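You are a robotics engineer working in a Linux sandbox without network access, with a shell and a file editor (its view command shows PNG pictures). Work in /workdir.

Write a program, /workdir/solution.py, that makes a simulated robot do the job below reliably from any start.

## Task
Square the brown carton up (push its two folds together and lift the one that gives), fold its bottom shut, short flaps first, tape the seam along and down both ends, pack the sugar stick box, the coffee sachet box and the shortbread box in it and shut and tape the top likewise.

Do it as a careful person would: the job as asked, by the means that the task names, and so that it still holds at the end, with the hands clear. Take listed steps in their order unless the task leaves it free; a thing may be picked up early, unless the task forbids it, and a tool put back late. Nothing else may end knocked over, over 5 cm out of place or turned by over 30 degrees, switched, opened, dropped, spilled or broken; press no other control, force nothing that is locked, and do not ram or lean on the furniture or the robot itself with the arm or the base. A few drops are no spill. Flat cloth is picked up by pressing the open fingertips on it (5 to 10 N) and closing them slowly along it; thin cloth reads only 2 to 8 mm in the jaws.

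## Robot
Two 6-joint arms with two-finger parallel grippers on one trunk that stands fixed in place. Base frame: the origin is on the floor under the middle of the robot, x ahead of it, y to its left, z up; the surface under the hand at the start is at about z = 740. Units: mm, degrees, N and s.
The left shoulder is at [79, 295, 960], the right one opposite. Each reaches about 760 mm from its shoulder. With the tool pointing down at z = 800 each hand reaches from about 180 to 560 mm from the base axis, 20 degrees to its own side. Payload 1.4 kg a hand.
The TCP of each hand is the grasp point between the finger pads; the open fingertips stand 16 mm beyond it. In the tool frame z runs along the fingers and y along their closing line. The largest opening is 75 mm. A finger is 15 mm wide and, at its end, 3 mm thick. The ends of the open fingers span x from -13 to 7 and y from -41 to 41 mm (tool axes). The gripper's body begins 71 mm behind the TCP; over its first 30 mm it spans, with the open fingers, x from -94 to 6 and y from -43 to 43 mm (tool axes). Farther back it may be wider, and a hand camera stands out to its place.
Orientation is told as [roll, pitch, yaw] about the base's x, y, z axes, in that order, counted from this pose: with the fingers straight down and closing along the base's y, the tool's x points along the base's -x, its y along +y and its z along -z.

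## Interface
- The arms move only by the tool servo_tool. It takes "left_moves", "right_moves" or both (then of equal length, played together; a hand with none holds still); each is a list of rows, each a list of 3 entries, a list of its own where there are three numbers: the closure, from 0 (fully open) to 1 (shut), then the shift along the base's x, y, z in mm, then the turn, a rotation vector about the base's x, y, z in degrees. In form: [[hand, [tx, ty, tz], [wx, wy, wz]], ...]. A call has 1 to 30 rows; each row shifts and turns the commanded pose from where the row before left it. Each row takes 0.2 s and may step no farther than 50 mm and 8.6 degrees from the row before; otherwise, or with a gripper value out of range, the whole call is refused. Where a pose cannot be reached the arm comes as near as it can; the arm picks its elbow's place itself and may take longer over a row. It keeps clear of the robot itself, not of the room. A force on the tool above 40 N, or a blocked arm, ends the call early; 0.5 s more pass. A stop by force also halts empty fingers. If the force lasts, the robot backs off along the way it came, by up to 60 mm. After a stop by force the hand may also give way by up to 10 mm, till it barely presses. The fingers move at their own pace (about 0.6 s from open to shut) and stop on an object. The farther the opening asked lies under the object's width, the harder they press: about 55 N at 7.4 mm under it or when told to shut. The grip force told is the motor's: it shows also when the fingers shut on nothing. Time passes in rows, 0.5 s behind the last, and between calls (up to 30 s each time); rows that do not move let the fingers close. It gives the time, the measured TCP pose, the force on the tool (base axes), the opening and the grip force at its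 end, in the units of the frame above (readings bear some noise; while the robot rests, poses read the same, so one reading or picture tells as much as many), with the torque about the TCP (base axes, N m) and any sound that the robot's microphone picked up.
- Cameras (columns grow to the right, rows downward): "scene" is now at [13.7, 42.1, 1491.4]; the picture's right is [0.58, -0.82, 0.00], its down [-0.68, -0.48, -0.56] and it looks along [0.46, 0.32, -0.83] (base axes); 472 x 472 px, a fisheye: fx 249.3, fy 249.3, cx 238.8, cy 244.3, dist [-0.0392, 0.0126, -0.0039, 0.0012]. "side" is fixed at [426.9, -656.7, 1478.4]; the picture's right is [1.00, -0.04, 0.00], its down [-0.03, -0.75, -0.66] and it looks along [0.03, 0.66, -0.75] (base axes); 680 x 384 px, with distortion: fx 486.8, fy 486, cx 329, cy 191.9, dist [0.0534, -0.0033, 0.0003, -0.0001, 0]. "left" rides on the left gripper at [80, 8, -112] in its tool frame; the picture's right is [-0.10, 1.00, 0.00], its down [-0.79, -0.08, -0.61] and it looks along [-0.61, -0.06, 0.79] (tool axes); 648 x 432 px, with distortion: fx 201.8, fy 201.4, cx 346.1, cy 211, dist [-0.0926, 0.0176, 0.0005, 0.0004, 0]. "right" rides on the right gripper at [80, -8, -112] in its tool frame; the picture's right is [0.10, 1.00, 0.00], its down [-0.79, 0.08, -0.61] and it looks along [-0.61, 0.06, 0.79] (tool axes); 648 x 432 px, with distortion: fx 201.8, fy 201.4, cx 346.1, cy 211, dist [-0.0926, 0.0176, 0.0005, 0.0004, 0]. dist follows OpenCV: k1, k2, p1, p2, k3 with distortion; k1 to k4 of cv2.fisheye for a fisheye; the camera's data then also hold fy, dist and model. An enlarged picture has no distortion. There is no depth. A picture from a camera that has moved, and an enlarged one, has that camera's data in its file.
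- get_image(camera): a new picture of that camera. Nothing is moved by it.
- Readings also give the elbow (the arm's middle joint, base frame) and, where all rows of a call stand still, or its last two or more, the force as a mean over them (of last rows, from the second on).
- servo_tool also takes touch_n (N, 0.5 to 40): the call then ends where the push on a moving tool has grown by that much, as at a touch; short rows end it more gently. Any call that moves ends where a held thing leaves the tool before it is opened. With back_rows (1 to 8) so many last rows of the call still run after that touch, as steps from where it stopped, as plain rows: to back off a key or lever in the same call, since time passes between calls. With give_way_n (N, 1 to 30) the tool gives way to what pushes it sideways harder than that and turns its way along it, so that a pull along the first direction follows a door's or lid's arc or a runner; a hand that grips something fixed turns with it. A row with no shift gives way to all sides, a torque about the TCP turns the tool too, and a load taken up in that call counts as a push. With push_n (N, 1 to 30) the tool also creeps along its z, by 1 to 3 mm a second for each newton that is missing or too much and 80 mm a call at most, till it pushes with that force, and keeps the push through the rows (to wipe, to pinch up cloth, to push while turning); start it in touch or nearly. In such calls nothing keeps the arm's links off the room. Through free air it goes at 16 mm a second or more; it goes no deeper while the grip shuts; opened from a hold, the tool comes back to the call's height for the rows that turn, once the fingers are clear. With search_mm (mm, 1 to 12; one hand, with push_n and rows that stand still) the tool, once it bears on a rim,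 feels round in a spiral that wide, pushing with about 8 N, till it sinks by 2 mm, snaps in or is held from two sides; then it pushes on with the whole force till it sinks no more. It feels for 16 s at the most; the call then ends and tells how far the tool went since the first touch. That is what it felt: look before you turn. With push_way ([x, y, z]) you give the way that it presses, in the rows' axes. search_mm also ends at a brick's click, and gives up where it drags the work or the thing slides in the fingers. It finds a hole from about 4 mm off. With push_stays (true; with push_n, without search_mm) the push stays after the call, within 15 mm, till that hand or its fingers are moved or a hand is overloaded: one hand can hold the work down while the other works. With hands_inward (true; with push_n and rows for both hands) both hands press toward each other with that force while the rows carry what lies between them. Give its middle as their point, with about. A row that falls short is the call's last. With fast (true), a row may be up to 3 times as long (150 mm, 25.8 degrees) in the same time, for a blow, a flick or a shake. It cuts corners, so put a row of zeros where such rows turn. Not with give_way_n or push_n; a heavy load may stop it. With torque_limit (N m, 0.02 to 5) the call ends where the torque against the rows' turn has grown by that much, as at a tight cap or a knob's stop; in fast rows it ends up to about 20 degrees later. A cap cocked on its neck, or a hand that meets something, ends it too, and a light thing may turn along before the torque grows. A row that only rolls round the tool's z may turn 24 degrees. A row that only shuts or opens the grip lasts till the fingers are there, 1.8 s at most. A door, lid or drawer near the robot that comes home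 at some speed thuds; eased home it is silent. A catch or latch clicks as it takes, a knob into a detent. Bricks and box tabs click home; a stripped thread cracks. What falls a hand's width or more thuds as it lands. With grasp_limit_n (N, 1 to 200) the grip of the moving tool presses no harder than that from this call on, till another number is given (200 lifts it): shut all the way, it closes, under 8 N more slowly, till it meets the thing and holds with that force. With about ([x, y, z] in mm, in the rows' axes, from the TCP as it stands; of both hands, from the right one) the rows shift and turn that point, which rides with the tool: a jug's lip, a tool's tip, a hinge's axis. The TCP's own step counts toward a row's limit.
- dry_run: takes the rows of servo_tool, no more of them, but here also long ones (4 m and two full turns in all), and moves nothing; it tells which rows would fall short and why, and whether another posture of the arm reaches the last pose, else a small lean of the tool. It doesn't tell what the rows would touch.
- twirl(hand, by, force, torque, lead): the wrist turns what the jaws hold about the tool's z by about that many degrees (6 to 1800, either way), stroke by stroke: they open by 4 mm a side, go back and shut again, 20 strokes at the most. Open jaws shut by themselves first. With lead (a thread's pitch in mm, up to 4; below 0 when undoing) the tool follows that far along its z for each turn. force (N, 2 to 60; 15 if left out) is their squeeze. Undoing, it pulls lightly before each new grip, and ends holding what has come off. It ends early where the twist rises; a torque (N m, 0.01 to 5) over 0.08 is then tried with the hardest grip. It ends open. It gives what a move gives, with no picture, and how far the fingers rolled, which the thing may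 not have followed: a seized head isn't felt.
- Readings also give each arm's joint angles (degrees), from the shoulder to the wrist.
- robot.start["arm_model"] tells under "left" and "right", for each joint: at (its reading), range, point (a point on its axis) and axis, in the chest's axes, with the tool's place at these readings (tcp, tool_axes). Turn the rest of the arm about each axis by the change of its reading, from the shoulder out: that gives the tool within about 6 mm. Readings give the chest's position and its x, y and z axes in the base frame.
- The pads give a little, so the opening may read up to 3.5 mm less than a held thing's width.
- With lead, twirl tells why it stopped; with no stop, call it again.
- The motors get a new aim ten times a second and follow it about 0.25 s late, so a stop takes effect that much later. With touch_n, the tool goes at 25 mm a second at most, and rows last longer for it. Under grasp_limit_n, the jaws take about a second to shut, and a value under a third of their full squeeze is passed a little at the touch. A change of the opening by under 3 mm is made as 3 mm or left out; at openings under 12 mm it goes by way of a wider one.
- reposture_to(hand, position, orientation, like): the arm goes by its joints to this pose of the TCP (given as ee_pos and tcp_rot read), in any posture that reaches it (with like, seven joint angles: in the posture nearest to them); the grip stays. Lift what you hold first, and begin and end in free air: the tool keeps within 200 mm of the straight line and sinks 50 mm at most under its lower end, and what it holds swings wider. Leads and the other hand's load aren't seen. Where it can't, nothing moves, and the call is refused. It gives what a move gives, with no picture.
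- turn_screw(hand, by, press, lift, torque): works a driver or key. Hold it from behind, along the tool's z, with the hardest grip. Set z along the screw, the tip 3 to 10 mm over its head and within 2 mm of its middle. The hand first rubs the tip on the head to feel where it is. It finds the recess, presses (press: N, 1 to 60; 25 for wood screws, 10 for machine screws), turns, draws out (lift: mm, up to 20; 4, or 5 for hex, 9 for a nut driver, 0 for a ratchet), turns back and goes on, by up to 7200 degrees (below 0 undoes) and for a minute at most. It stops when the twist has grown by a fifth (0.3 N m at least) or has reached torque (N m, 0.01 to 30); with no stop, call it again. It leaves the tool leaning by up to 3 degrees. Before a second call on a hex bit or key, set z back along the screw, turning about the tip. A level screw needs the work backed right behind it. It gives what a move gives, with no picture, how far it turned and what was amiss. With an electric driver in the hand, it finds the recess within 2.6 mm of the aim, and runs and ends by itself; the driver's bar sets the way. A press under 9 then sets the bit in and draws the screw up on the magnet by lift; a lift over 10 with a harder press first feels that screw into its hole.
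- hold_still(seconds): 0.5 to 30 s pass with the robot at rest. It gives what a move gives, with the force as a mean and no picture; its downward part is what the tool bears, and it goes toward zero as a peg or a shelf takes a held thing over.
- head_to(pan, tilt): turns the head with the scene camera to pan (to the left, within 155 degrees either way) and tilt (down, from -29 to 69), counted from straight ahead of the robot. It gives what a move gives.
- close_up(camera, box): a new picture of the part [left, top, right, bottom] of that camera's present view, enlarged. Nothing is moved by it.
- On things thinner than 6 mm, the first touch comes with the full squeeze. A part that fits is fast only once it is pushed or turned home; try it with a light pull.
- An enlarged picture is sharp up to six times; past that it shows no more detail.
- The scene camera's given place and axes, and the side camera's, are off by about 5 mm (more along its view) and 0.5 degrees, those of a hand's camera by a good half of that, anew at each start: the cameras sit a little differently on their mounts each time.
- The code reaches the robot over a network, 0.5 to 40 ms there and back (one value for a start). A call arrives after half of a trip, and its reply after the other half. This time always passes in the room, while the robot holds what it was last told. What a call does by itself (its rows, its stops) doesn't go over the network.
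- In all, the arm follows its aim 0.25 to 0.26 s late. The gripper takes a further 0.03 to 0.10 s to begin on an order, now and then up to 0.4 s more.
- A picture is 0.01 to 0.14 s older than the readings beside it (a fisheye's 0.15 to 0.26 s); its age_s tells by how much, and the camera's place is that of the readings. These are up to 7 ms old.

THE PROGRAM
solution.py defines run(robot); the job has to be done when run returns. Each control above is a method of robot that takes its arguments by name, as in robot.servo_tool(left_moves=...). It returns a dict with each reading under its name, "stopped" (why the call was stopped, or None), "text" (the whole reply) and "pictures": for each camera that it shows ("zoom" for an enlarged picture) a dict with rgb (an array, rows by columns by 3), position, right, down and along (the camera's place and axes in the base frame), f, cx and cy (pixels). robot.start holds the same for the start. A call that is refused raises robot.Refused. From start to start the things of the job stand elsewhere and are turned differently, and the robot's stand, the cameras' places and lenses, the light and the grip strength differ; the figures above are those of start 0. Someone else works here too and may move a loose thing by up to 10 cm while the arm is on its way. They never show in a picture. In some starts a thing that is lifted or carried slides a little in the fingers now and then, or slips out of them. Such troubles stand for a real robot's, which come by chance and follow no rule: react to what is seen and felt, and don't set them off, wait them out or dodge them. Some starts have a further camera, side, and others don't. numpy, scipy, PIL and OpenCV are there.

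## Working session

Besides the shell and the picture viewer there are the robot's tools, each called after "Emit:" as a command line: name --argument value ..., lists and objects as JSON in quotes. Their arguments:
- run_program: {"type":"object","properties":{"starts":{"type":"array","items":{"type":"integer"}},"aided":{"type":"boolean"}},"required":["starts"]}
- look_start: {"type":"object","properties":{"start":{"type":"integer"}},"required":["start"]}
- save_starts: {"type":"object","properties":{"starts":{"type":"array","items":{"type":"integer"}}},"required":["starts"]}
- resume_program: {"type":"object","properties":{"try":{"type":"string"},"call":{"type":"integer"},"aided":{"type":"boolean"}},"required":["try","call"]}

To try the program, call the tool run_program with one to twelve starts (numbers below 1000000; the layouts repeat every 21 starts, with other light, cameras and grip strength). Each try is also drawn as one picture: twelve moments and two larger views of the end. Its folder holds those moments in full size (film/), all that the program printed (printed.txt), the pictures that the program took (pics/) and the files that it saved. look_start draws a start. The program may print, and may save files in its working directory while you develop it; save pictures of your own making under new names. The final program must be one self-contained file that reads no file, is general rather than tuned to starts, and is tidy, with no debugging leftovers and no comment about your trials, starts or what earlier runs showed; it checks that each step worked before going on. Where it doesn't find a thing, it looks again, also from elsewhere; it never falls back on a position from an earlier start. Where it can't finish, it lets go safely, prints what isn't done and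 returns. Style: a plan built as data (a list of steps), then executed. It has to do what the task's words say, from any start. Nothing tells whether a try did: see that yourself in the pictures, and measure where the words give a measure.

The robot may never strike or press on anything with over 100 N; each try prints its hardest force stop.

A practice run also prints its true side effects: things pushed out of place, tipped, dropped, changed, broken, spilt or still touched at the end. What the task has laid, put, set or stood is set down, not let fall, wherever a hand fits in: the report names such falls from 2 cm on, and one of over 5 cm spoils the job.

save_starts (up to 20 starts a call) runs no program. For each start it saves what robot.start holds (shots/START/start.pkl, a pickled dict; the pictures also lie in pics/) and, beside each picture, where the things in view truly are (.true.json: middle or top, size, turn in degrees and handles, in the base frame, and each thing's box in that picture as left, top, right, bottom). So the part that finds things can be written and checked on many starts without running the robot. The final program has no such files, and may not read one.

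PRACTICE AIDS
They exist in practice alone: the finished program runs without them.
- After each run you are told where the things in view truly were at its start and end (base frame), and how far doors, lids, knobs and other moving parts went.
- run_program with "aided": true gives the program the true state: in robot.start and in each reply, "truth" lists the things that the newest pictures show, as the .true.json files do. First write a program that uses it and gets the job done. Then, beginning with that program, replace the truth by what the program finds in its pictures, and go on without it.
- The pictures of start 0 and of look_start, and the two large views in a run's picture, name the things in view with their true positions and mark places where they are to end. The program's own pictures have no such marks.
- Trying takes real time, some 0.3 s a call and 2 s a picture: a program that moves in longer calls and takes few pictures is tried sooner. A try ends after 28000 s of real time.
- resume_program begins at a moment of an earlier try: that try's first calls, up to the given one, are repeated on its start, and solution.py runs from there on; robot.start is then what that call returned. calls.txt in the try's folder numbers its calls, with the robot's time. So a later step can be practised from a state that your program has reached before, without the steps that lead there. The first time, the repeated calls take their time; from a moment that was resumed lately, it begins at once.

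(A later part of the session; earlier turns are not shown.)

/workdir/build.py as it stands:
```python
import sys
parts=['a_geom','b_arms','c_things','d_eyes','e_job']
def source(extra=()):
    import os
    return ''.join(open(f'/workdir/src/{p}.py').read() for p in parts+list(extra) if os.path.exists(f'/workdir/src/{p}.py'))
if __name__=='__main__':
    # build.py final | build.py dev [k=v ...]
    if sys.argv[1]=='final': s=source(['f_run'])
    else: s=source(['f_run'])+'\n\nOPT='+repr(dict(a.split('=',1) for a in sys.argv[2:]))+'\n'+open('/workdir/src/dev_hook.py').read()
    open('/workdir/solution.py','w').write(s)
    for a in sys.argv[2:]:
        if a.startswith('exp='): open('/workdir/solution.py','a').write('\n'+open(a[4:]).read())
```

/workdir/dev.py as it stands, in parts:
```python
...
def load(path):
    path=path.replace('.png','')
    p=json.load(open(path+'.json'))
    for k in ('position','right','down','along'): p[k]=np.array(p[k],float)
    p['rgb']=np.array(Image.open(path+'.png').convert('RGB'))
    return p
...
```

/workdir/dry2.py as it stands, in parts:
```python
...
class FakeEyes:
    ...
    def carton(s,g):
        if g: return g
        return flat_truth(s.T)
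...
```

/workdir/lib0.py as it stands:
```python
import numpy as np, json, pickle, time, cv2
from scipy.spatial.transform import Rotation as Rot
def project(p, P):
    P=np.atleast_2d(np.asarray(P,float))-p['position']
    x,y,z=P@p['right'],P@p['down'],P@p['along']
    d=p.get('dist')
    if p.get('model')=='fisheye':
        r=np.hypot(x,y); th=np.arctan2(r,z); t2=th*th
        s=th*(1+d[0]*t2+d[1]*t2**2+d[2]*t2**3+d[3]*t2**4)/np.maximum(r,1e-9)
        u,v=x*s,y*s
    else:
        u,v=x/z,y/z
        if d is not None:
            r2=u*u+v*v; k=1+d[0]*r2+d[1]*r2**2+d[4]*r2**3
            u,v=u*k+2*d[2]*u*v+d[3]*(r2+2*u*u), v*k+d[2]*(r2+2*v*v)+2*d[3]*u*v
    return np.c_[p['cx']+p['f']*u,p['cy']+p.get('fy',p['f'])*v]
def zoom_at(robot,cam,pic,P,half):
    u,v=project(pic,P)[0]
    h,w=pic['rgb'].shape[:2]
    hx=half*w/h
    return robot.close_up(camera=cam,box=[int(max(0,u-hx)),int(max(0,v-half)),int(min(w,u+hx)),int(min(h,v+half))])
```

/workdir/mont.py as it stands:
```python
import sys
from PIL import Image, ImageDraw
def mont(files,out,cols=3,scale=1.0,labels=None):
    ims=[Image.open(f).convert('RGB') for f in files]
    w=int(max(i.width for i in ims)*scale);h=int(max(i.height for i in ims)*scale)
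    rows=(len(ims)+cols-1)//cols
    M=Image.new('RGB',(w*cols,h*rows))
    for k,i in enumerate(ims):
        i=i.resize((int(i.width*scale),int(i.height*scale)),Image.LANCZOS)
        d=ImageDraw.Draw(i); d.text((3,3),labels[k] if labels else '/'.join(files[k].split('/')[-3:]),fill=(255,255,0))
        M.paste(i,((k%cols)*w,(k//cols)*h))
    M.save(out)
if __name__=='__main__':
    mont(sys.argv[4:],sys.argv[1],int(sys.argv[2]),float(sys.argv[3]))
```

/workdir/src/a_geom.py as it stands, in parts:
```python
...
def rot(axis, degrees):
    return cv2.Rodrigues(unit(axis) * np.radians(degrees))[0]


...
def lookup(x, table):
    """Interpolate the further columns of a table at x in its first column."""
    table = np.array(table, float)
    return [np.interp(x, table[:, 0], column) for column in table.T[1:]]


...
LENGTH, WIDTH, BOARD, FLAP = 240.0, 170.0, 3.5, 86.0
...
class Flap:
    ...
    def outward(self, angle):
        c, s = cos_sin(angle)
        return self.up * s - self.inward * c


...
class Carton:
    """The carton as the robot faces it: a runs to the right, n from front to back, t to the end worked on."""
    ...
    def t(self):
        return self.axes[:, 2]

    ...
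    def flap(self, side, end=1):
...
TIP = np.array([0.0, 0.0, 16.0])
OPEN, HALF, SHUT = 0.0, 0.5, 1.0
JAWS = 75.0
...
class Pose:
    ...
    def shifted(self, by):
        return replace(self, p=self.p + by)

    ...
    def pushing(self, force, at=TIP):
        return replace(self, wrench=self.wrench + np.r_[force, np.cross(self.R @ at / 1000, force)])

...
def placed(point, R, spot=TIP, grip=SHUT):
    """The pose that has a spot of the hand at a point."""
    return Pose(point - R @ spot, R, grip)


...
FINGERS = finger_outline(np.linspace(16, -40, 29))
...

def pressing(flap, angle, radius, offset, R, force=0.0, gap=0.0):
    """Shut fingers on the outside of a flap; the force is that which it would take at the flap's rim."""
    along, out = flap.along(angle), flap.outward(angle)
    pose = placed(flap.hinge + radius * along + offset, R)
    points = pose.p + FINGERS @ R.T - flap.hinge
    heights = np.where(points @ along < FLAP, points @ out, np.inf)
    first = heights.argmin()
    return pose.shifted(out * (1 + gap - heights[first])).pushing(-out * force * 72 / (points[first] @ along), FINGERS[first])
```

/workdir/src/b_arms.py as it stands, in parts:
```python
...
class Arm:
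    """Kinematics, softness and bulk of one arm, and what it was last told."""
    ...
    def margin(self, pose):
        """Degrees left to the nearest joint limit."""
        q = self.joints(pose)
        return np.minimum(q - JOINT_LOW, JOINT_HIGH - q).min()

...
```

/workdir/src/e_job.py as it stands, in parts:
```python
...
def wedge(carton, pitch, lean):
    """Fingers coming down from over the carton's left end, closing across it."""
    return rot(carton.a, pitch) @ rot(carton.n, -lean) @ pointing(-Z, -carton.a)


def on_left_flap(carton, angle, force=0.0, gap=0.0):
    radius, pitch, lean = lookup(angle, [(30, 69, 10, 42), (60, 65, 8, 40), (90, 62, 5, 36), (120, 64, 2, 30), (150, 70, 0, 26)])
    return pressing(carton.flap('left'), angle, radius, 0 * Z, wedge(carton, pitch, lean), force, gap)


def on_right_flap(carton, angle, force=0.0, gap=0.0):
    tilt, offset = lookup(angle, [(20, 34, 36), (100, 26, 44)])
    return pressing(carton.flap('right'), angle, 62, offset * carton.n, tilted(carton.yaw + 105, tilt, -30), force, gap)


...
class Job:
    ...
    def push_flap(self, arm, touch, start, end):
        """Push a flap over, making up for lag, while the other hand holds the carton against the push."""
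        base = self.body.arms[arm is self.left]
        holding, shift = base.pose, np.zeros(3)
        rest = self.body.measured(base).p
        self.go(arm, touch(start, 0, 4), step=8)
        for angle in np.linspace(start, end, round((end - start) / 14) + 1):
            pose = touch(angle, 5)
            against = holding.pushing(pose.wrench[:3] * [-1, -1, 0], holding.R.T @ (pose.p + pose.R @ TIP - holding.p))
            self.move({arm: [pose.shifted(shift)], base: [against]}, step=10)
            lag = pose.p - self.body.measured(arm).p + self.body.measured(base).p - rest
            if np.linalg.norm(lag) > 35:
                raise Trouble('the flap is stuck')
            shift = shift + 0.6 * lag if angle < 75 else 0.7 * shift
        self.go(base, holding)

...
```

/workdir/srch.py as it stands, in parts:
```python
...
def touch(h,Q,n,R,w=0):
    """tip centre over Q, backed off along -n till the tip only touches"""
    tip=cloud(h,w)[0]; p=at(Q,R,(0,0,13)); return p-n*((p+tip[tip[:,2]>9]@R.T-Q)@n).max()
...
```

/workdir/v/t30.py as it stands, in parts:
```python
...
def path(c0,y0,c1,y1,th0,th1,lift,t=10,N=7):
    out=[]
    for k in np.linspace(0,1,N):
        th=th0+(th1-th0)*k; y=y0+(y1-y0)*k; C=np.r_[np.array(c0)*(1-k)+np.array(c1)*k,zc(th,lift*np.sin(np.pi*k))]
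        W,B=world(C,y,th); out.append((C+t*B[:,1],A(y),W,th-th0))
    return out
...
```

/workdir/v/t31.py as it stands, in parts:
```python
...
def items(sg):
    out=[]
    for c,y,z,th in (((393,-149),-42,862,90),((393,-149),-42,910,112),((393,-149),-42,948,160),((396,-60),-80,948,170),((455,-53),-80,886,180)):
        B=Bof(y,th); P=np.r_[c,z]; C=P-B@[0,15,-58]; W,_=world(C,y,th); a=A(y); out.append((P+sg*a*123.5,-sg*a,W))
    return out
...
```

Emit:
resume_program --try "090_start1" --call 73 --aided true

```text
start 1: the program ran to its end; ended at 212 s after 20 calls; force stops 0; side effects: order coffee broken; order carton left bottom is still touched; order carton right bottom is still touched; picture: runs/092_start1/film.png
truly, at the start (base frame, mm): brown carton middle [471.0, -60.0, 742.0], turned -88.0 degrees; sugar stick box middle [330.0, 179.0, 758.0], turned 31.0 degrees; brown carton inside top [427.0, -62.0, 828.0], turned -88.0 degrees; coffee sachet box middle [462.0, 197.0, 760.0], turned -97.0 degrees; shortbread box middle [582.0, 190.0, 757.0], turned 12.0 degrees; brown carton left bottom flap middle [380.0, -29.0, 749.0], turned to 0.0 degrees (shut 90.0, open 0.0); brown carton front bottom flap middle [377.0, -64.0, 742.0], turned to 0.0 degrees (shut 90.0, open 0.0); brown carton back bottom flap middle [384.0, -234.0, 752.0], turned to 0.0 degrees (shut 90.0, open 0.0); brown carton left wall middle [470.0, -25.0, 749.0], turned to 2.0 degrees (shut 90.0, open 0.0); brown carton right bottom flap middle [390.0, -269.0, 745.0], turned to -0.0 degrees (shut 90.0, open 0.0); brown carton back wall middle [478.0, -230.0, 752.0], turned to 178.0 degrees (shut 90.0, open 0.0); brown carton left top flap middle [559.0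, -21.0, 749.0], turned to 0.0 degrees (shut 90.0, open 0.0); brown carton right wall middle [480.0, -265.0, 745.0], turned to 2.0 degrees (shut 90.0, open 0.0); brown carton front top flap middle [565.0, -56.0, 742.0], turned to 0.0 degrees (shut 90.0, open 0.0); brown carton back top flap middle [572.0, -226.0, 752.0], turned to 0.0 degrees (shut 90.0, open 0.0); brown carton right top flap middle [570.0, -261.0, 745.0], turned to -0.0 degrees (shut 90.0, open 0.0)
truly, at the end (base frame, mm): brown carton middle [379.0, -135.0, 882.0], turned -49.0 degrees; sugar stick box middle [330.0, 179.0, 758.0], turned 31.0 degrees; brown carton inside top [444.0, -77.0, 925.0], turned -49.0 degrees; coffee sachet box middle [457.0, 250.0, 760.0], turned -135.0 degrees; shortbread box middle [582.0, 190.0, 757.0], turned 12.0 degrees; brown carton right bottom flap middle [507.0, -149.0, 968.0], turned to 25.1 degrees (shut 90.0, open 0.0); brown carton left bottom flap middle [367.0, 14.0, 967.0], turned to 14.9 degrees (shut 90.0, open 0.0); brown carton left wall middle [359.0, 19.0, 878.0], turned to 94.8 degrees (shut 90.0, open 0.0); brown carton right wall middle [520.0, -164.0, 882.0], turned to 94.8 degrees (shut 90.0, open 0.0); brown carton front bottom flap middle [379.0, -133.0, 976.0], turned to -0.1 degrees (shut 90.0, open 0.0); brown carton back bottom flap middle [501.0, -7.0, 972.0], turned to -0.7 degrees (shut 90.0, open 0.0); brown carton left top flap middle [359.0, 16.0, 788.0], turned to 0.5 degrees (shut 90.0, open 0.0); brown carton back wall middle [500.0, -10.0, 878.0], turned to 85.2 degrees (shut 90.0, open 0.0); brown carton right top flap middle [519.0, -167.0, 792.0], turned to -0.0 degrees (shut 90.0, open 0.0); brown carton front top flap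 middle [379.0, -137.0, 788.0], turned to 1.2 degrees (shut 90.0, open 0.0); brown carton back top flap middle [499.0, -13.0, 784.0], turned to 0.2 degrees (shut 90.0, open 0.0)
truly, parts that move: brown carton left bottom flap turns from 90 (shut) to 0 (open) degrees: 0 at the start, 0 to 15.5 on the way, 14.9 at the end; brown carton front bottom flap turns from 90 (shut) to 0 (open) degrees: 0 at the start, -0.1 to 0.1 on the way, -0.1 at the end; brown carton back bottom flap turns from 90 (shut) to 0 (open) degrees: 0 at the start, -1.2 to 1.7 on the way, -0.7 at the end; brown carton left wall turns from 90 (shut) to 0 (open) degrees: 2 at the start, 2 to 94.8 on the way, 94.8 at the end; brown carton right bottom flap turns from 90 (shut) to 0 (open) degrees: -0 at the start, -0 to 25.1 on the way, 25.1 at the end; brown carton back wall turns from 90 (shut) to 0 (open) degrees: 178 at the start, 85.2 to 178 on the way, 85.2 at the end; brown carton left top flap turns from 90 (shut) to 0 (open) degrees: 0 at the start, 0 to 0.6 on the way, 0.5 at the end; brown carton right wall turns from 90 (shut) to 0 (open) degrees: 2 at the start, 2 to 94.8 on the way, 94.8 at the end
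   76 approach:630 (424,-62) yaw -46 al 86  el[ 0. -3.  5.] 
   78 take_flap:661 (424,-62) yaw -46 al 86  el[-3.  1.  0.] 
   79 shut_on_flap:654 (423,-62) yaw -46 al 87 b2 el[-2.  1.  1.] 
   80 fold_left_flap:1023 (419,-56) yaw -46 al 87  el[ 1. -4.  2.] 
   82 fold_left_flap:1024 (418,-56) yaw -46 al 87  er[-1.  3. -0.] 
   83 take_flap:661 (418,-56) yaw -46 al 87  er[-1. -0.  3.] 
   84 shut_on_flap:654 (424,-63) yaw -46 al 94 r2 er[ 3. -2.  2.] 
   85 bend:669 (425,-60) yaw -46 r22 er[ 5. -1.  4.] 
   86 leave_flap:666 (425,-60) yaw -46 r22 el[ 2. -4.  1.] 
   87 fold_left_flap:1029 (424,-60) yaw -45 r22 el[-2. -4.  5.] 
   88 push_flap:676 (424,-60) yaw -45 r22 el[-2.  0. -1.] 
   89 push_flap:680 (418,-52) yaw -44 l6 r21 el[ 3. -5.  6.] er[0. 9. 3.] 
   90 push_flap:680 (418,-52) yaw -44 l10 r22 el[-1. -3.  1.] er[-0. 10.  3.] 
   91 push_flap:680 (421,-55) yaw -45 al 93 l15 r22 el[-8.  5. -8.] er[2. 7. 3.] 
   92 push_flap:680 (429,-64) yaw -47 al 94 l16 r24 el[-17.  17. -18.] er[ 6. -2.  4.] 
   93 push_flap:680 (440,-72) yaw -49 al 95 l15 r25 el[-30.  30. -31.] er[ 11. -11.   6.] 
FAILED fold the left bottom flap: the flap is stuck | 93 (440,-72) yaw -49 al 95 l15 r25
```

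```bash
cd /workdir && python3 - <<'EOF'
p='src/e_job.py'; s=open(p).read()
i=s.index("    radius, pitch, lean = lookup(angle"); j=s.index("def on_right_flap")
s=s[:i]+'''    radius, pitch, lean, swing = lookup(angle, [(30, 69, 16, 38, 16), (60, 65, 14, 38, 12), (90, 62, 8, 35, 5), (120, 64, 2, 30, 0), (150, 70, 0, 26, 0)])
    return pressing(carton.flap('left'), angle, radius, 0 * Z, rot(Z, swing) @ wedge(carton, pitch, lean), force, gap, 0.75)


'''+s[j:]
s=s.replace("pose = touch(angle, 5)","pose = touch(angle, np.interp(angle, (0, 12, 60, 90), (3, 7, 6.5, 5)))")
open(p,'w').write(s)
p='src/a_geom.py'; s=open(p).read()
i=s.index("def pressing(")
s=s[:i]+'''def pressing(flap, angle, radius, offset, R, force=0.0, gap=0.0, grip=SHUT):
    """Fingers on the outside of a flap; the force is that which it would take near the flap's rim."""
    along, out = flap.along(angle), flap.outward(angle)
    pose = placed(flap.hinge + radius * along + offset, R, TIP, grip)
    outline = FINGERS + np.sign(FINGERS) * Y * JAWS * (1 - grip) / 2
    points = pose.p + outline @ R.T - flap.hinge
    heights = np.where(points @ along < FLAP, points @ out, np.inf)
    first = heights.argmin()
    return pose.shifted(out * (1 + gap - heights[first])).pushing(-out * force * 72 / (points[first] @ along), outline[first])
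'''
open(p,'w').write(s)
EOF
python3 dry2.py 10 1 | grep -v " t=" | grep -v "square_up\|slide_carton"; python3 - <<'EOF'
import sys; sys.path.insert(0,'/workdir')
from dry2 import *
c=Carton(420,-55,-45)
for a in (0,15,30,45,60,75,90,120,146):
    p=on_left_flap(c,a,7); f=c.flap('left'); tips=[p.p+p.R@[0,s*12,16]-f.hinge for s in (-1,1)]
    print(a,[(round(t@f.along(a)),round(t@f.outward(a),1)) for t in tips],np.linalg.norm(p.wrench[:3]).round(1),Arm('left').margin(p).round())
EOF
python3 build.py dev v=fold_left_flap,fold_right_flap,fold_long_flaps upto=9 resume=090_start1:73
```

```text
    carry coffee sachet box [462. 197.] -> [460. 250.] 45
    push_flap:681<fold_left_flap:1032 gap(31, 'rail', 'wrist') 
    push_flap:681<fold_left_flap:1032 gap(23, 'rail', 'wrist') 
    push_flap:681<fold_left_flap:1032 gap(24, 'rail', 'wrist') 
    push_flap:681<fold_left_flap:1032 gap(34, 'rail', 'wrist') 
    bend:670<fold_right_flap:1050 {'lrail/bu': 4}
    leave_flap:667<fold_long_flaps:1059 {'lrail/bu': 4}
0 [(66, np.float64(10.9)), (72, np.float64(17.3))] 6.0 43.0
15 [(67, np.float64(6.1)), (71, np.float64(14.0))] 6.9 43.0
30 [(68, np.float64(4.3)), (70, np.float64(13.2))] 6.7 44.0
45 [(67, np.float64(2.3)), (67, np.float64(10.7))] 6.7 48.0
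60 [(66, np.float64(1.9)), (64, np.float64(9.4))] 8.6 52.0
75 [(65, np.float64(3.6)), (62, np.float64(8.9))] 8.7 55.0
90 [(63, np.float64(5.0)), (61, np.float64(8.4))] 8.8 57.0
120 [(64, np.float64(7.1)), (64, np.float64(7.8))] 8.3 57.0
146 [(69, np.float64(7.9)), (69, np.float64(8.0))] 7.4 58.0
```

Emit:
resume_program --try "090_start1" --call 73 --aided true

```text
start 1: the program ran to its end; ended at 326 s after 63 calls; force stops 0; side effects: order coffee broken; order carton back bottom is still touched; order carton front bottom is still touched; picture: runs/093_start1/film.png
truly, at the start (base frame, mm): brown carton middle [471.0, -60.0, 742.0], turned -88.0 degrees; sugar stick box middle [330.0, 179.0, 758.0], turned 31.0 degrees; brown carton inside top [427.0, -62.0, 828.0], turned -88.0 degrees; coffee sachet box middle [462.0, 197.0, 760.0], turned -97.0 degrees; shortbread box middle [582.0, 190.0, 757.0], turned 12.0 degrees; brown carton left bottom flap middle [380.0, -29.0, 749.0], turned to 0.0 degrees (shut 90.0, open 0.0); brown carton front bottom flap middle [377.0, -64.0, 742.0], turned to 0.0 degrees (shut 90.0, open 0.0); brown carton back bottom flap middle [384.0, -234.0, 752.0], turned to 0.0 degrees (shut 90.0, open 0.0); brown carton left wall middle [470.0, -25.0, 749.0], turned to 2.0 degrees (shut 90.0, open 0.0); brown carton right bottom flap middle [390.0, -269.0, 745.0], turned to -0.0 degrees (shut 90.0, open 0.0); brown carton back wall middle [478.0, -230.0, 752.0], turned to 178.0 degrees (shut 90.0, open 0.0); brown carton left top flap middle [559.0, -21.0, 749.0], turned to 0.0 degrees (shut 90.0, open 0.0); brown carton right wall middle [480.0, -265.0, 745.0], turned to 2.0 degrees (shut 90.0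, open 0.0); brown carton front top flap middle [565.0, -56.0, 742.0], turned to 0.0 degrees (shut 90.0, open 0.0); brown carton back top flap middle [572.0, -226.0, 752.0], turned to 0.0 degrees (shut 90.0, open 0.0); brown carton right top flap middle [570.0, -261.0, 745.0], turned to -0.0 degrees (shut 90.0, open 0.0)
truly, at the end (base frame, mm): brown carton middle [362.0, -122.0, 876.0], turned -45.0 degrees; sugar stick box middle [330.0, 179.0, 758.0], turned 31.0 degrees; brown carton inside top [423.0, -60.0, 921.0], turned -45.0 degrees; coffee sachet box middle [457.0, 250.0, 760.0], turned -135.0 degrees; shortbread box middle [582.0, 190.0, 757.0], turned 12.0 degrees; brown carton left bottom flap middle [367.0, -3.0, 920.0], turned to 93.8 degrees (shut 90.0, open 0.0); brown carton left wall middle [336.0, 27.0, 876.0], turned to 90.8 degrees (shut 90.0, open 0.0); brown carton front bottom flap middle [392.0, -91.0, 927.0], turned to 89.6 degrees (shut 90.0, open 0.0); brown carton back bottom flap middle [452.0, -27.0, 927.0], turned to 90.3 degrees (shut 90.0, open 0.0); brown carton right bottom flap middle [478.0, -115.0, 923.0], turned to 90.0 degrees (shut 90.0, open 0.0); brown carton back wall middle [482.0, 4.0, 876.0], turned to 89.2 degrees (shut 90.0, open 0.0); brown carton right wall middle [509.0, -144.0, 876.0], turned to 90.8 degrees (shut 90.0, open 0.0); brown carton left top flap middle [336.0, 26.0, 786.0], turned to 0.5 degrees (shut 90.0, open 0.0); brown carton back top flap middle [482.0, 4.0, 783.0], turned to 0.3 degrees (shut 90.0, open 0.0); brown carton front top flap middle [363.0, -121.0, 783.0], turned to 1.9 degrees (shut 90.0, open 0.0); brown carton right top flap middle [509.0, -145.0, 787.0], turned to -0.0 degrees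 (shut 90.0, open 0.0)
truly, parts that move: brown carton left bottom flap turns from 90 (shut) to 0 (open) degrees: 0 at the start, 0 to 154 on the way, 93.8 at the end; brown carton front bottom flap turns from 90 (shut) to 0 (open) degrees: 0 at the start, -2.1 to 90.3 on the way, 89.6 at the end; brown carton back bottom flap turns from 90 (shut) to 0 (open) degrees: 0 at the start, -1 to 90.3 on the way, 90.3 at the end; brown carton left wall turns from 90 (shut) to 0 (open) degrees: 2 at the start, 2 to 93.8 on the way, 90.8 at the end; brown carton right bottom flap turns from 90 (shut) to 0 (open) degrees: -0 at the start, -0 to 102.4 on the way, 90 at the end; brown carton back wall turns from 90 (shut) to 0 (open) degrees: 178 at the start, 86.2 to 178 on the way, 89.2 at the end; brown carton left top flap turns from 90 (shut) to 0 (open) degrees: 0 at the start, 0 to 0.6 on the way, 0.5 at the end; brown carton right wall turns from 90 (shut) to 0 (open) degrees: 2 at the start, 2 to 93.8 on the way, 90.8 at the end
ft bottom flap: (420,-54) yaw -43 l94 r21  
   103 fold_right_flap:1041 (420,-54) yaw -43 l94 r21 el[1. 0. 1.] 
   104 take_flap:662 (420,-54) yaw -43 l94 r21 el[-1.  2.  0.] 
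   105 shut_on_flap:655 (420,-54) yaw -44 l94 r21 f-2 el[0. 2. 2.] 
   106 bend:670 (420,-56) yaw -45 l94 r10 f-2 er[2. 2. 1.] 
   107 leave_flap:667 (420,-56) yaw -45 l94 r10 f-2 er[-0.  1. -5.] 
   109 fold_right_flap:1046 (420,-57) yaw -45 l94 r10 f-2 er[1. 1. 1.] 
   110 push_flap:677 (420,-57) yaw -45 l94 r10 f-2 er[-0. -0. -3.] 
   111 push_flap:681 (420,-60) yaw -46 l94 r19 f-2 er[-10.  10.  -7.] el[-2. -3.  2.] 
   112 push_flap:681 (420,-60) yaw -46 l94 r22 f-2 er[-4.  5. -8.] el[-2. -2.  2.] 
   113 push_flap:681 (420,-60) yaw -46 l94 r38 f-2 er[ -4.   4. -11.] el[-2. -3.  2.] 
   114 push_flap:681 (420,-60) yaw -46 l94 r50 f-2 er[ -3.   1. -10.] el[-1. -2.  2.] 
   115 push_flap:681 (420,-60) yaw -45 l94 r63 f-2 er[-3. -3. -9.] el[-1. -2.  2.] 
   116 push_flap:681 (420,-59) yaw -45 l94 r81 f-2 er[-4. -6. -8.] el[-0. -1.  1.] 
   117 push_flap:681 (420,-59) yaw -45 l94 r102 f-2 er[-4. -9. -9.] el[-1. -1.  1.] 
   118 push_flap:686 (420,-59) yaw -45 l94 r102 f-2 el[-1. -1.  1.] 
   120 bend:670 (419,-60) yaw -45 l94 r102 f52 el[ 0. -1.  3.] 
   121 fold_right_flap:1051 (420,-60) yaw -45 l94 r88 f52 er[ 0. -3.  1.] 
7 #121 t=282 fold the right bottom flap: (420,-60) yaw -45 l94 r88 f52  
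   122 fold_long_flaps:1057 (420,-60) yaw -45 l94 r88 f52 er[-1.  1. -0.] 
   123 fold_long_flaps:1058 (420,-60) yaw -45 l94 r88 f52 er[-2. -0.  3.] 
   124 leave_flap:667 (422,-59) yaw -45 l94 r88 f51 el[ 0. -2.  2.] 
   125 fold_long_flaps:1061 (422,-59) yaw -44 l94 r90 f90 er[-1.  1. -7.] 
   126 fold_long_flaps:1062 (422,-59) yaw -44 l94 r90 f90 el[ 0. -4.  6.] 
   127 take_flap:662 (422,-59) yaw -44 l94 r90 f90 el[-2. -1.  0.] 
   128 shut_on_flap:655 (422,-59) yaw -44 l94 r90 f90 el[-1. -2.  1.] 
   129 bend:670 (422,-58) yaw -45 l94 r90 f90 b61 el[-1. -3. -1.] 
   131 bend:670 (422,-58) yaw -45 l94 r90 f90 b36 el[-0. -2. -1.] 
   132 leave_flap:667 (422,-58) yaw -45 l94 r90 f90 b33 el[ 1. -3.  4.] 
   133 fold_long_flaps:1069 (422,-58) yaw -45 l94 r90 f90 b33 el[-1. -1.  5.] 
   134 fold_long_flaps:1071 (422,-58) yaw -45 l94 r90 f90 b89 el[-2. -2. -1.] 
   135 fold_long_flaps:1072 (422,-58) yaw -45 l94 r90 f90 b90 el[ 1.  3. -9.] 
   136 fold_long_flaps:1073 (422,-58) yaw -45 l94 r90 f90 b90 er[-1.  1. -4.] 
8 #136 t=326 fold the long bottom flaps: (422,-58) yaw -45 l94 r90 f90 b90
```

```bash
cd /workdir
sed -n 11,28p runs/093_start1/printed.txt; python3 build.py dev v=tape_seam,lay_down,stand_up upto=12 resume=093_start1:136
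```

```text
   88 push_flap:677 (424,-60) yaw -46 r22 el[-2.  0.  0.] 
   89 push_flap:681 (420,-53) yaw -43 l2 r21 el[ 1. -5.  3.] er[2. 9. 4.] 
   90 push_flap:681 (417,-51) yaw -43 l15 r21 el[ 0. -6.  2.] er[-0. 12.  2.] 
   91 push_flap:681 (418,-52) yaw -43 l19 r22 el[-6.  1. -4.] er[ 0. 11.  2.] 
   92 push_flap:681 (418,-53) yaw -44 tip -2 al 93 l36 r22 el[-9.  6. -8.] er[1. 9. 2.] 
   93 push_flap:681 (418,-53) yaw -44 tip -2 l58 r22 el[ -9.   8. -12.] er[1. 9. 2.] 
   94 push_flap:681 (418,-52) yaw -44 l71 r21 el[-12.  12. -11.] er[2. 7. 1.] 
   95 push_flap:681 (419,-53) yaw -43 l92 r21 el[-15.  15. -12.] er[3. 6. 1.] 
   96 push_flap:681 (418,-53) yaw -44 l106 r21 el[-8.  8. -9.] er[3. 4. 2.] 
   97 push_flap:681 (418,-53) yaw -43 l120 r21 el[-5.  5. -7.] er[4. 3. 2.] 
   98 push_flap:681 (418,-54) yaw -44 l137 r21 el[-6.  6. -7.] er[4. 3. 2.] 
   99 push_flap:681 (420,-56) yaw -44 l153 r22 el[-6.  5. -5.] er[5. 0. 2.] 
   100 push_flap:686 (420,-56) yaw -44 l152 r22 er[3. 3. 2.] 
   102 fold_left_flap:1034 (420,-54) yaw -43 l94 r21 el[ 1. -2.  1.] 
6 #102 t=239 fold the left bottom flap: (420,-54) yaw -43 l94 r21  
   103 fold_right_flap:1041 (420,-54) yaw -43 l94 r21 el[1. 0. 1.] 
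   104 take_flap:662 (420,-54) yaw -43 l94 r21 el[-1.  2.  0.] 
   105 shut_on_flap:655 (420,-54) yaw -44 l94 r21 f-2 el[0. 2. 2.] 
```

Emit:
resume_program --try "093_start1" --call 136 --aided true

```text
start 1: the program ran to its end; ended at 413 s after 29 calls; force stops 0; side effects: order coffee broken; picture: runs/094_start1/film.png
truly, at the start (base frame, mm): brown carton middle [471.0, -60.0, 742.0], turned -88.0 degrees; sugar stick box middle [330.0, 179.0, 758.0], turned 31.0 degrees; brown carton inside top [427.0, -62.0, 828.0], turned -88.0 degrees; coffee sachet box middle [462.0, 197.0, 760.0], turned -97.0 degrees; shortbread box middle [582.0, 190.0, 757.0], turned 12.0 degrees; brown carton left bottom flap middle [380.0, -29.0, 749.0], turned to 0.0 degrees (shut 90.0, open 0.0); brown carton front bottom flap middle [377.0, -64.0, 742.0], turned to 0.0 degrees (shut 90.0, open 0.0); brown carton back bottom flap middle [384.0, -234.0, 752.0], turned to 0.0 degrees (shut 90.0, open 0.0); brown carton left wall middle [470.0, -25.0, 749.0], turned to 2.0 degrees (shut 90.0, open 0.0); brown carton right bottom flap middle [390.0, -269.0, 745.0], turned to -0.0 degrees (shut 90.0, open 0.0); brown carton back wall middle [478.0, -230.0, 752.0], turned to 178.0 degrees (shut 90.0, open 0.0); brown carton left top flap middle [559.0, -21.0, 749.0], turned to 0.0 degrees (shut 90.0, open 0.0); brown carton right wall middle [480.0, -265.0, 745.0], turned to 2.0 degrees (shut 90.0, open 0.0); brown carton front top flap middle [565.0, -56.0, 742.0], turned to 0.0 degrees (shut 90.0, open 0.0); brown carton back top flap middle [572.0, -226.0, 752.0], turned to 0.0 degrees (shut 90.0, open 0.0); brown carton right top flap middle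 [570.0, -261.0, 745.0], turned to -0.0 degrees (shut 90.0, open 0.0)
truly, at the end (base frame, mm): brown carton middle [182.0, 110.0, 888.0], turned -86.0 degrees; sugar stick box middle [274.0, 250.0, 758.0], turned 30.0 degrees; brown carton inside top [267.0, 108.0, 935.0], turned -86.0 degrees; coffee sachet box middle [457.0, 250.0, 760.0], turned -135.0 degrees; shortbread box middle [582.0, 190.0, 757.0], turned 12.0 degrees; brown carton left wall middle [261.0, 230.0, 908.0], turned to 86.5 degrees (shut 90.0, open 0.0); red tape gun middle [452.0, -420.0, 769.0], turned 58.0 degrees; brown carton left top flap middle [263.0, 243.0, 819.0], turned to 0.8 degrees (shut 90.0, open 0.0); brown carton left bottom flap middle [261.0, 200.0, 918.0], turned to 139.8 degrees (shut 90.0, open 0.0); brown carton front bottom flap middle [188.0, 96.0, 981.0], turned to 10.4 degrees (shut 90.0, open 0.0); brown carton back wall middle [355.0, 110.0, 892.0], turned to 93.5 degrees (shut 90.0, open 0.0); brown carton back bottom flap middle [357.0, 96.0, 984.0], turned to -4.9 degrees (shut 90.0, open 0.0); brown carton front top flap middle [184.0, 124.0, 796.0], turned to 1.3 degrees (shut 90.0, open 0.0); brown carton back top flap middle [363.0, 125.0, 799.0], turned to -7.8 degrees (shut 90.0, open 0.0)
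truly, parts that move: brown carton left bottom flap turns from 90 (shut) to 0 (open) degrees: 0 at the start, 0 to 154 on the way, 139.8 at the end; brown carton front bottom flap turns from 90 (shut) to 0 (open) degrees: 0 at the start, -2.1 to 90.3 on the way, 10.4 at the end; brown carton back bottom flap turns from 90 (shut) to 0 (open) degrees: 0 at the start, -34.9 to 90.3 on the way, -4.9 at the end; brown carton left wall turns from 90 (shut) to 0 (open) degrees: 2 at the start, 2 to 93.8 on the way, 86.5 at the end; brown carton right bottom flap turns from 90 (shut) to 0 (open) degrees: -0 at the start, -0 to 102.4 on the way, 59.8 at the end; brown carton back wall turns from 90 (shut) to 0 (open) degrees: 178 at the start, 86.2 to 178 on the way, 93.5 at the end; brown carton left top flap turns from 90 (shut) to 0 (open) degrees: 0 at the start, -3 to 1.3 on the way, 0.8 at the end; brown carton right wall turns from 90 (shut) to 0 (open) degrees: 2 at the start, 2 to 93.8 on the way, 86.5 at the end
   138 approach:631 (422,-58) yaw -45 l94 r90 f89 b90 er[0. 0. 1.] 
   140 take_gun:995 (422,-58) yaw -45 l94 r90 f89 b90 er[-1. -2.  2.] 
   141 take_gun:996 (422,-58) yaw -45 l94 r90 f89 b90 er[-1. -0.  2.] 
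   142 tape_seam:1080 (422,-58) yaw -45 l94 r90 f89 b90 er[-1.  0. -4.] 
   144 tape_seam:1088 (422,-58) yaw -45 l94 r90 f89 b90 er[-5.  0. -4.] 
   145 tape_seam:1089 (422,-58) yaw -45 l94 r90 f89 b90 er[-5.  0. -3.] 
    gun centre true-read (u,n,z) [ 0.6  3.7 -6.2] low -10.630193219651346 {'yaw': -36.0, 'tilt': 91}
   148 tape_seam:1093 (422,-58) yaw -45 l94 r90 f89 b90 er[-2. -1. -8.] 
   149 tape_seam:1094 (422,-58) yaw -45 l94 r90 f89 b90 er[ -1.  -1. -11.] 
   150 tape_seam:1095 (422,-58) yaw -45 l94 r90 f89 b90 er[ 2. -6. -4.] 
   151 tape_seam:1096 (411,-58) yaw -49 l94 r90 f89 b90 er[ 19. -45. -31.] 
   152 tape_seam:1099 (358,-72) yaw -61 dz -5 l94 r86 f51 b-34 el[ 1. 17. 36.] 
   153 tape_seam:1102 (360,-78) yaw -61 tip -2 dz -5 l128 r88 f47 b-35 er[ -1.  -8. -29.] 
   154 tape_seam:1103 (360,-78) yaw -61 tip -2 dz -5 l97 r88 f47 b-35 er[ 12. -21.  -6.] 
   155 tape_seam:1104 (360,-78) yaw -61 dz -5 l121 r88 f48 b-35 er[ 14. -25.   2.] 
   156 tape_seam:1105 (360,-78) yaw -61 dz -5 l135 r88 f48 b-35 er[ 12. -22.  -7.] 
   157 tape_seam:1106 (360,-78) yaw -61 dz -5 l143 r88 f47 b-35 er[ 17. -28.  -0.] 
   158 tape_seam:1107 (354,-8) yaw -65 l136 r76 f15 b-33 el[ -3. -13.  17.] 
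   161 tape_seam:1111 (268,110) yaw -87 tip 2 roll -9 dz 10 al 86 l140 r60 f10 b-5 er[-1. -4.  1.] 
   162 tape_seam:1112 (268,110) yaw -87 tip 2 roll -9 dz 10 al 86 l140 r60 f10 b-5 er[-7. -6. -1.] 
   163 leave_gun:1004 (268,110) yaw -87 tip 2 roll -9 dz 10 al 86 l140 r60 f10 b-5 er[-4. -3. -6.] 
9 #164 t=412 tape the bottom: (268,110) yaw -87 tip 2 roll -9 dz 10 al 86 l140 r60 f10 b-5  
FAILED lay the carton down: the left hand cannot reach [216. 284. 868.] | 165 (268,110) yaw -87 tip 2 roll -9 dz 10 al 86 l140 r60 f10 b-5
```

```bash
cd /workdir && python3 - <<'EOF'
import pickle,glob
L=pickle.load(open('runs/094_start1/looks.pkl','rb'))
for l in L:
    print(l['kind'],l['n'],l['truth'].get('red tape gun'))
l=[l for l in L if l['kind']=='roller'][0]
print(l['reading']); print({k:v['now'] for k,v in l['truth'].items() if 'now' in v})
print(sorted(glob.glob('runs/094_start1/pics/*.png')))
EOF
grep -h "fb=" runs/077_start1/printed.txt | head -8 | cut -c1-200; cat runs/077_start1/solution.py | head -40
```

```text
gun 137 None
gun 139 {'name': 'red tape gun', 'centre': [458.0, -422.0, 769.0], 'size': [307.0, 125.0, 58.0], 'yaw': 57.0, 'tilt': 0, 'foot_top_z': [740.0, 798.0], 'handles': [[421.0, -510.0, 769.0]], 'n': 139}
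carton 146 {'name': 'red tape gun', 'centre': [571.0, -207.0, 1025.0], 'size': [307.0, 125.0, 58.0], 'yaw': -36.0, 'tilt': 91, 'foot_top_z': [864.0, 1185.0], 'handles': [[549.0, -189.0, 1115.0]], 'n': 146}
roller 147 {'name': 'red tape gun', 'centre': [571.0, -207.0, 1025.0], 'size': [307.0, 125.0, 58.0], 'yaw': -36.0, 'tilt': 91, 'foot_top_z': [864.0, 1185.0], 'handles': [[549.0, -189.0, 1115.0]], 'n': 147}
carton 165 {'name': 'red tape gun', 'centre': [452.0, -420.0, 769.0], 'size': [307.0, 125.0, 58.0], 'yaw': 58.0, 'tilt': 0, 'foot_top_z': [740.0, 798.0], 'handles': [[416.0, -509.0, 769.0]], 'n': 165}
{'stopped': None, 'time_s': 350.9, 'left_ee_pos': [360.9, 8.9, 940.3], 'left_tcp_rot': [-3.1, -41.4, -43.4], 'left_wrist_force': [-1.4, 0.1, 11.0], 'left_mean force': [-1.59, 0.2, 11.71], 'left_moment': [0.06, -0.28, 0.02], 'left_grip_width': 74.3, 'left_finger_force': 0.1, 'left_joint angles': [42.7, 6.8, 0.0, 113.7, 18.1, 86.5, -0.5], 'left_elbow': [98.0, 264.8, 1221.8], 'right_ee_pos': [552.9, -193.2, 1074.8], 'right_tcp_rot': [-13.8, -73.7, 58.3], 'right_wrist_force': [0.5, -0.1, -2.3], 'right_mean force': [0.11, 0.19, -3.23], 'right_moment': [0.06, 0.09, 0.0], 'right_grip_width': 21.8, 'right_finger_force': 57.3, 'right_joint angles': [0.9, 9.8, 0.0, 101.0, 0.3, 48.9, -18.3], 'right_elbow': [125.0, -299.0, 1219.9], "right joints allow a turn about the tool's z of": [130.0, -100.0], 'chest position': [-0.3, -0.3, 960.0], 'chest axes': [[1.0, 0.0, 0.0001], [0.0, 1.0, 0.0], [-0.0001, 0.0, 1.0]], 'head pan, tilt': [-8.0, 52.0]}
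{'left bottom flap': 93.8, 'front bottom flap': 89.2, 'back bottom flap': 90.3, 'left wall': 90.8, 'right bottom flap': 90.0, 'back wall': 89.2, 'left top flap': 0.5, 'right wall': 90.8, 'front top flap': 1.6, 'back top flap': 0.6}
['runs/094_start1/pics/171_zoom.png', 'runs/094_start1/pics/173_zoom.png', 'runs/094_start1/pics/181_zoom.png', 'runs/094_start1/pics/182_zoom.png', 'runs/094_start1/pics/203_zoom.png']
109 wall roller(u,n,z)=[132.2   4.5 -31.9] psi=4 heard: rip [ 431. -106.  876.] yaw -43 az 0 tz -90 bb=90 fb=90 ft=2 lb=93 lW=88 rb=90 el[ 40. -40.  61.] er[ 15. -24. -22.]
110 up roller(u,n,z)=[131.8   4.   -4.1] psi=3  [ 431. -106.  876.] yaw -43 az 0 tz -90 bb=90 fb=90 ft=2 lb=93 lW=88 rb=90 el[ 40. -40.  61.] er[ 17. -24. -28.]
111 over roller(u,n,z)=[111.5  -1.2  19.5] psi=17  [ 431. -105.  876.] yaw -43 az 0 tz -90 bb=90 fb=90 ft=2 lb=93 lW=88 rb=90 el[ 40. -40.  61.] er[ -6.  -1. -40.]
112 top roller(u,n,z)=[48.   4.3 15.2] psi=26 heard: rip, rip, rip [ 432. -105.  876.] yaw -43 az 0 tz -90 bb=90 fb=90 ft=2 lb=93 lW=88 rb=90 el[ 40. -40.  61.] er[ 5. -1. 14.]
113 held [ 430. -104.  876.] yaw -43 az 0 tz -90 bb=90 fb=90 ft=2 lb=93 lW=88 rb=90 el[ 19. -26.  79.] er[ 4. -0. 13.]
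114 end roller(u,n,z)=[-112.9   -2.1   12.5] psi=49 heard: rip, rip, rip, rip [ 430. -104.  876.] yaw -43 az 0 tz -90 bb=90 fb=90 ft=2 lb=93 lW=88 rb=90 el[ 18. -26.  79.] er[ 2. -6.  0.]
115 round roller(u,n,z)=[-137.5    3.3   -4.2] psi=54  [ 430. -104.  876.] yaw -43 az 0 tz -90 bb=90 fb=90 ft=2 lb=93 lW=88 rb=90 el[ 18. -26.  79.] er[ -4.   0. -21.]
118 in roller(u,n,z)=[-129.3   -1.2   -4.1] psi=55 heard: rip [ 432. -106.  876.] yaw -42 az 0 tz -90 bb=90 fb=90 lb=93 lW=88 rb=90 el[ 20. -28.  79.] er[-18.  22. -16.]
import sys; sys.path.insert(0,'/workdir')
from lab import *
def run(robot):
    b=Lab(robot); b.resume('072_start1',107); b.gun=1
    y=-43; a=A(y); n=np.cross(Z,a); T=np.array([431,-106,929.]); s=-a; b.nomT=T,a
    g=lambda u,z,psi,F=(0,0,0),no=-6:gunat(T+(u-5)*a+(z+1)*Z+no*n,s,psi,F)
    def look(tag,cam=None):
        P,G=roller(b); hd=heard(b)
        if cam: b.pic(cam); b.zoom(cam,P+a*10,45)
        b.st(f"{tag} roller(u,n,z)={np.array([(P-T)@a,(P-T)@n,(P-T)[2]])+[9,9,7]} psi={np.degrees(np.arctan2(G[:,0]@a,-G[2,0])):.0f} {hd}")
    b.go(right=g(150,-33,5,no=-2),step=15)
    b.go(right=[g(132,-33,5,no=-2),g(132,-33,5,s*4.2,-2)],step=8); look('wall')
    b.go(right=[g(132,0,5,s*4.2,-2)],step=6); look('up')
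    b.go(right=[g(132,8,7,no=-2),g(128,20,12),g(113,18,18)],step=8); look('over')
    b.go(right=[g(113,10,18,-Z*6),g(70,10,22,-Z*6),g(40,10,25,-Z*6)],step=8); look('top')
    R1=rot(a,-4)@wedgeL(a,0,42); p1=at(T-75*a+Z*7,R1); R=ori(y-45,52,-45); p=at(T-30*a+68*n+Z*3,R)
    b.go(left=[(p1-a*35,R1,0),(p1-a*70+n*40+Z*20,R1,.5),(p+n*70-a*60+Z*35,R,1),(p+n*20+Z*35,R,1),(p+Z*15,R,1),(*ffmax('left',p,R,-Z,90),1)],step=25,turn=8); b.st('held')
    b.go(right=[g(-40,10,35,-Z*6),g(-122,10,48,-Z*6)],step=8); look('end')
    b.go(right=[g(-125,12,50),g(-140,8,52),g(-140,-8,54)],step=8); look('round')
    b.go(right=[g(-134,-10,54,a*5,-9)],step=8); look('in','left')
    for z in (-22,-34,-44,-54): b.go(right=[g(-134,z,54,a*5,-9)],step=6); look('down')
    look('','left')
    b.go(right=[g(-134,-54,35,a*3,-9)],turn=3); look('tilt35')
    b.go(right=[g(-170,-54,35)],step=8); look('away')
```

```bash
cd /workdir && python3 mont.py v/a.png 2 1.5 runs/094_start1/pics/181_zoom.png runs/094_start1/pics/182_zoom.png
```

```text
(no output)
```

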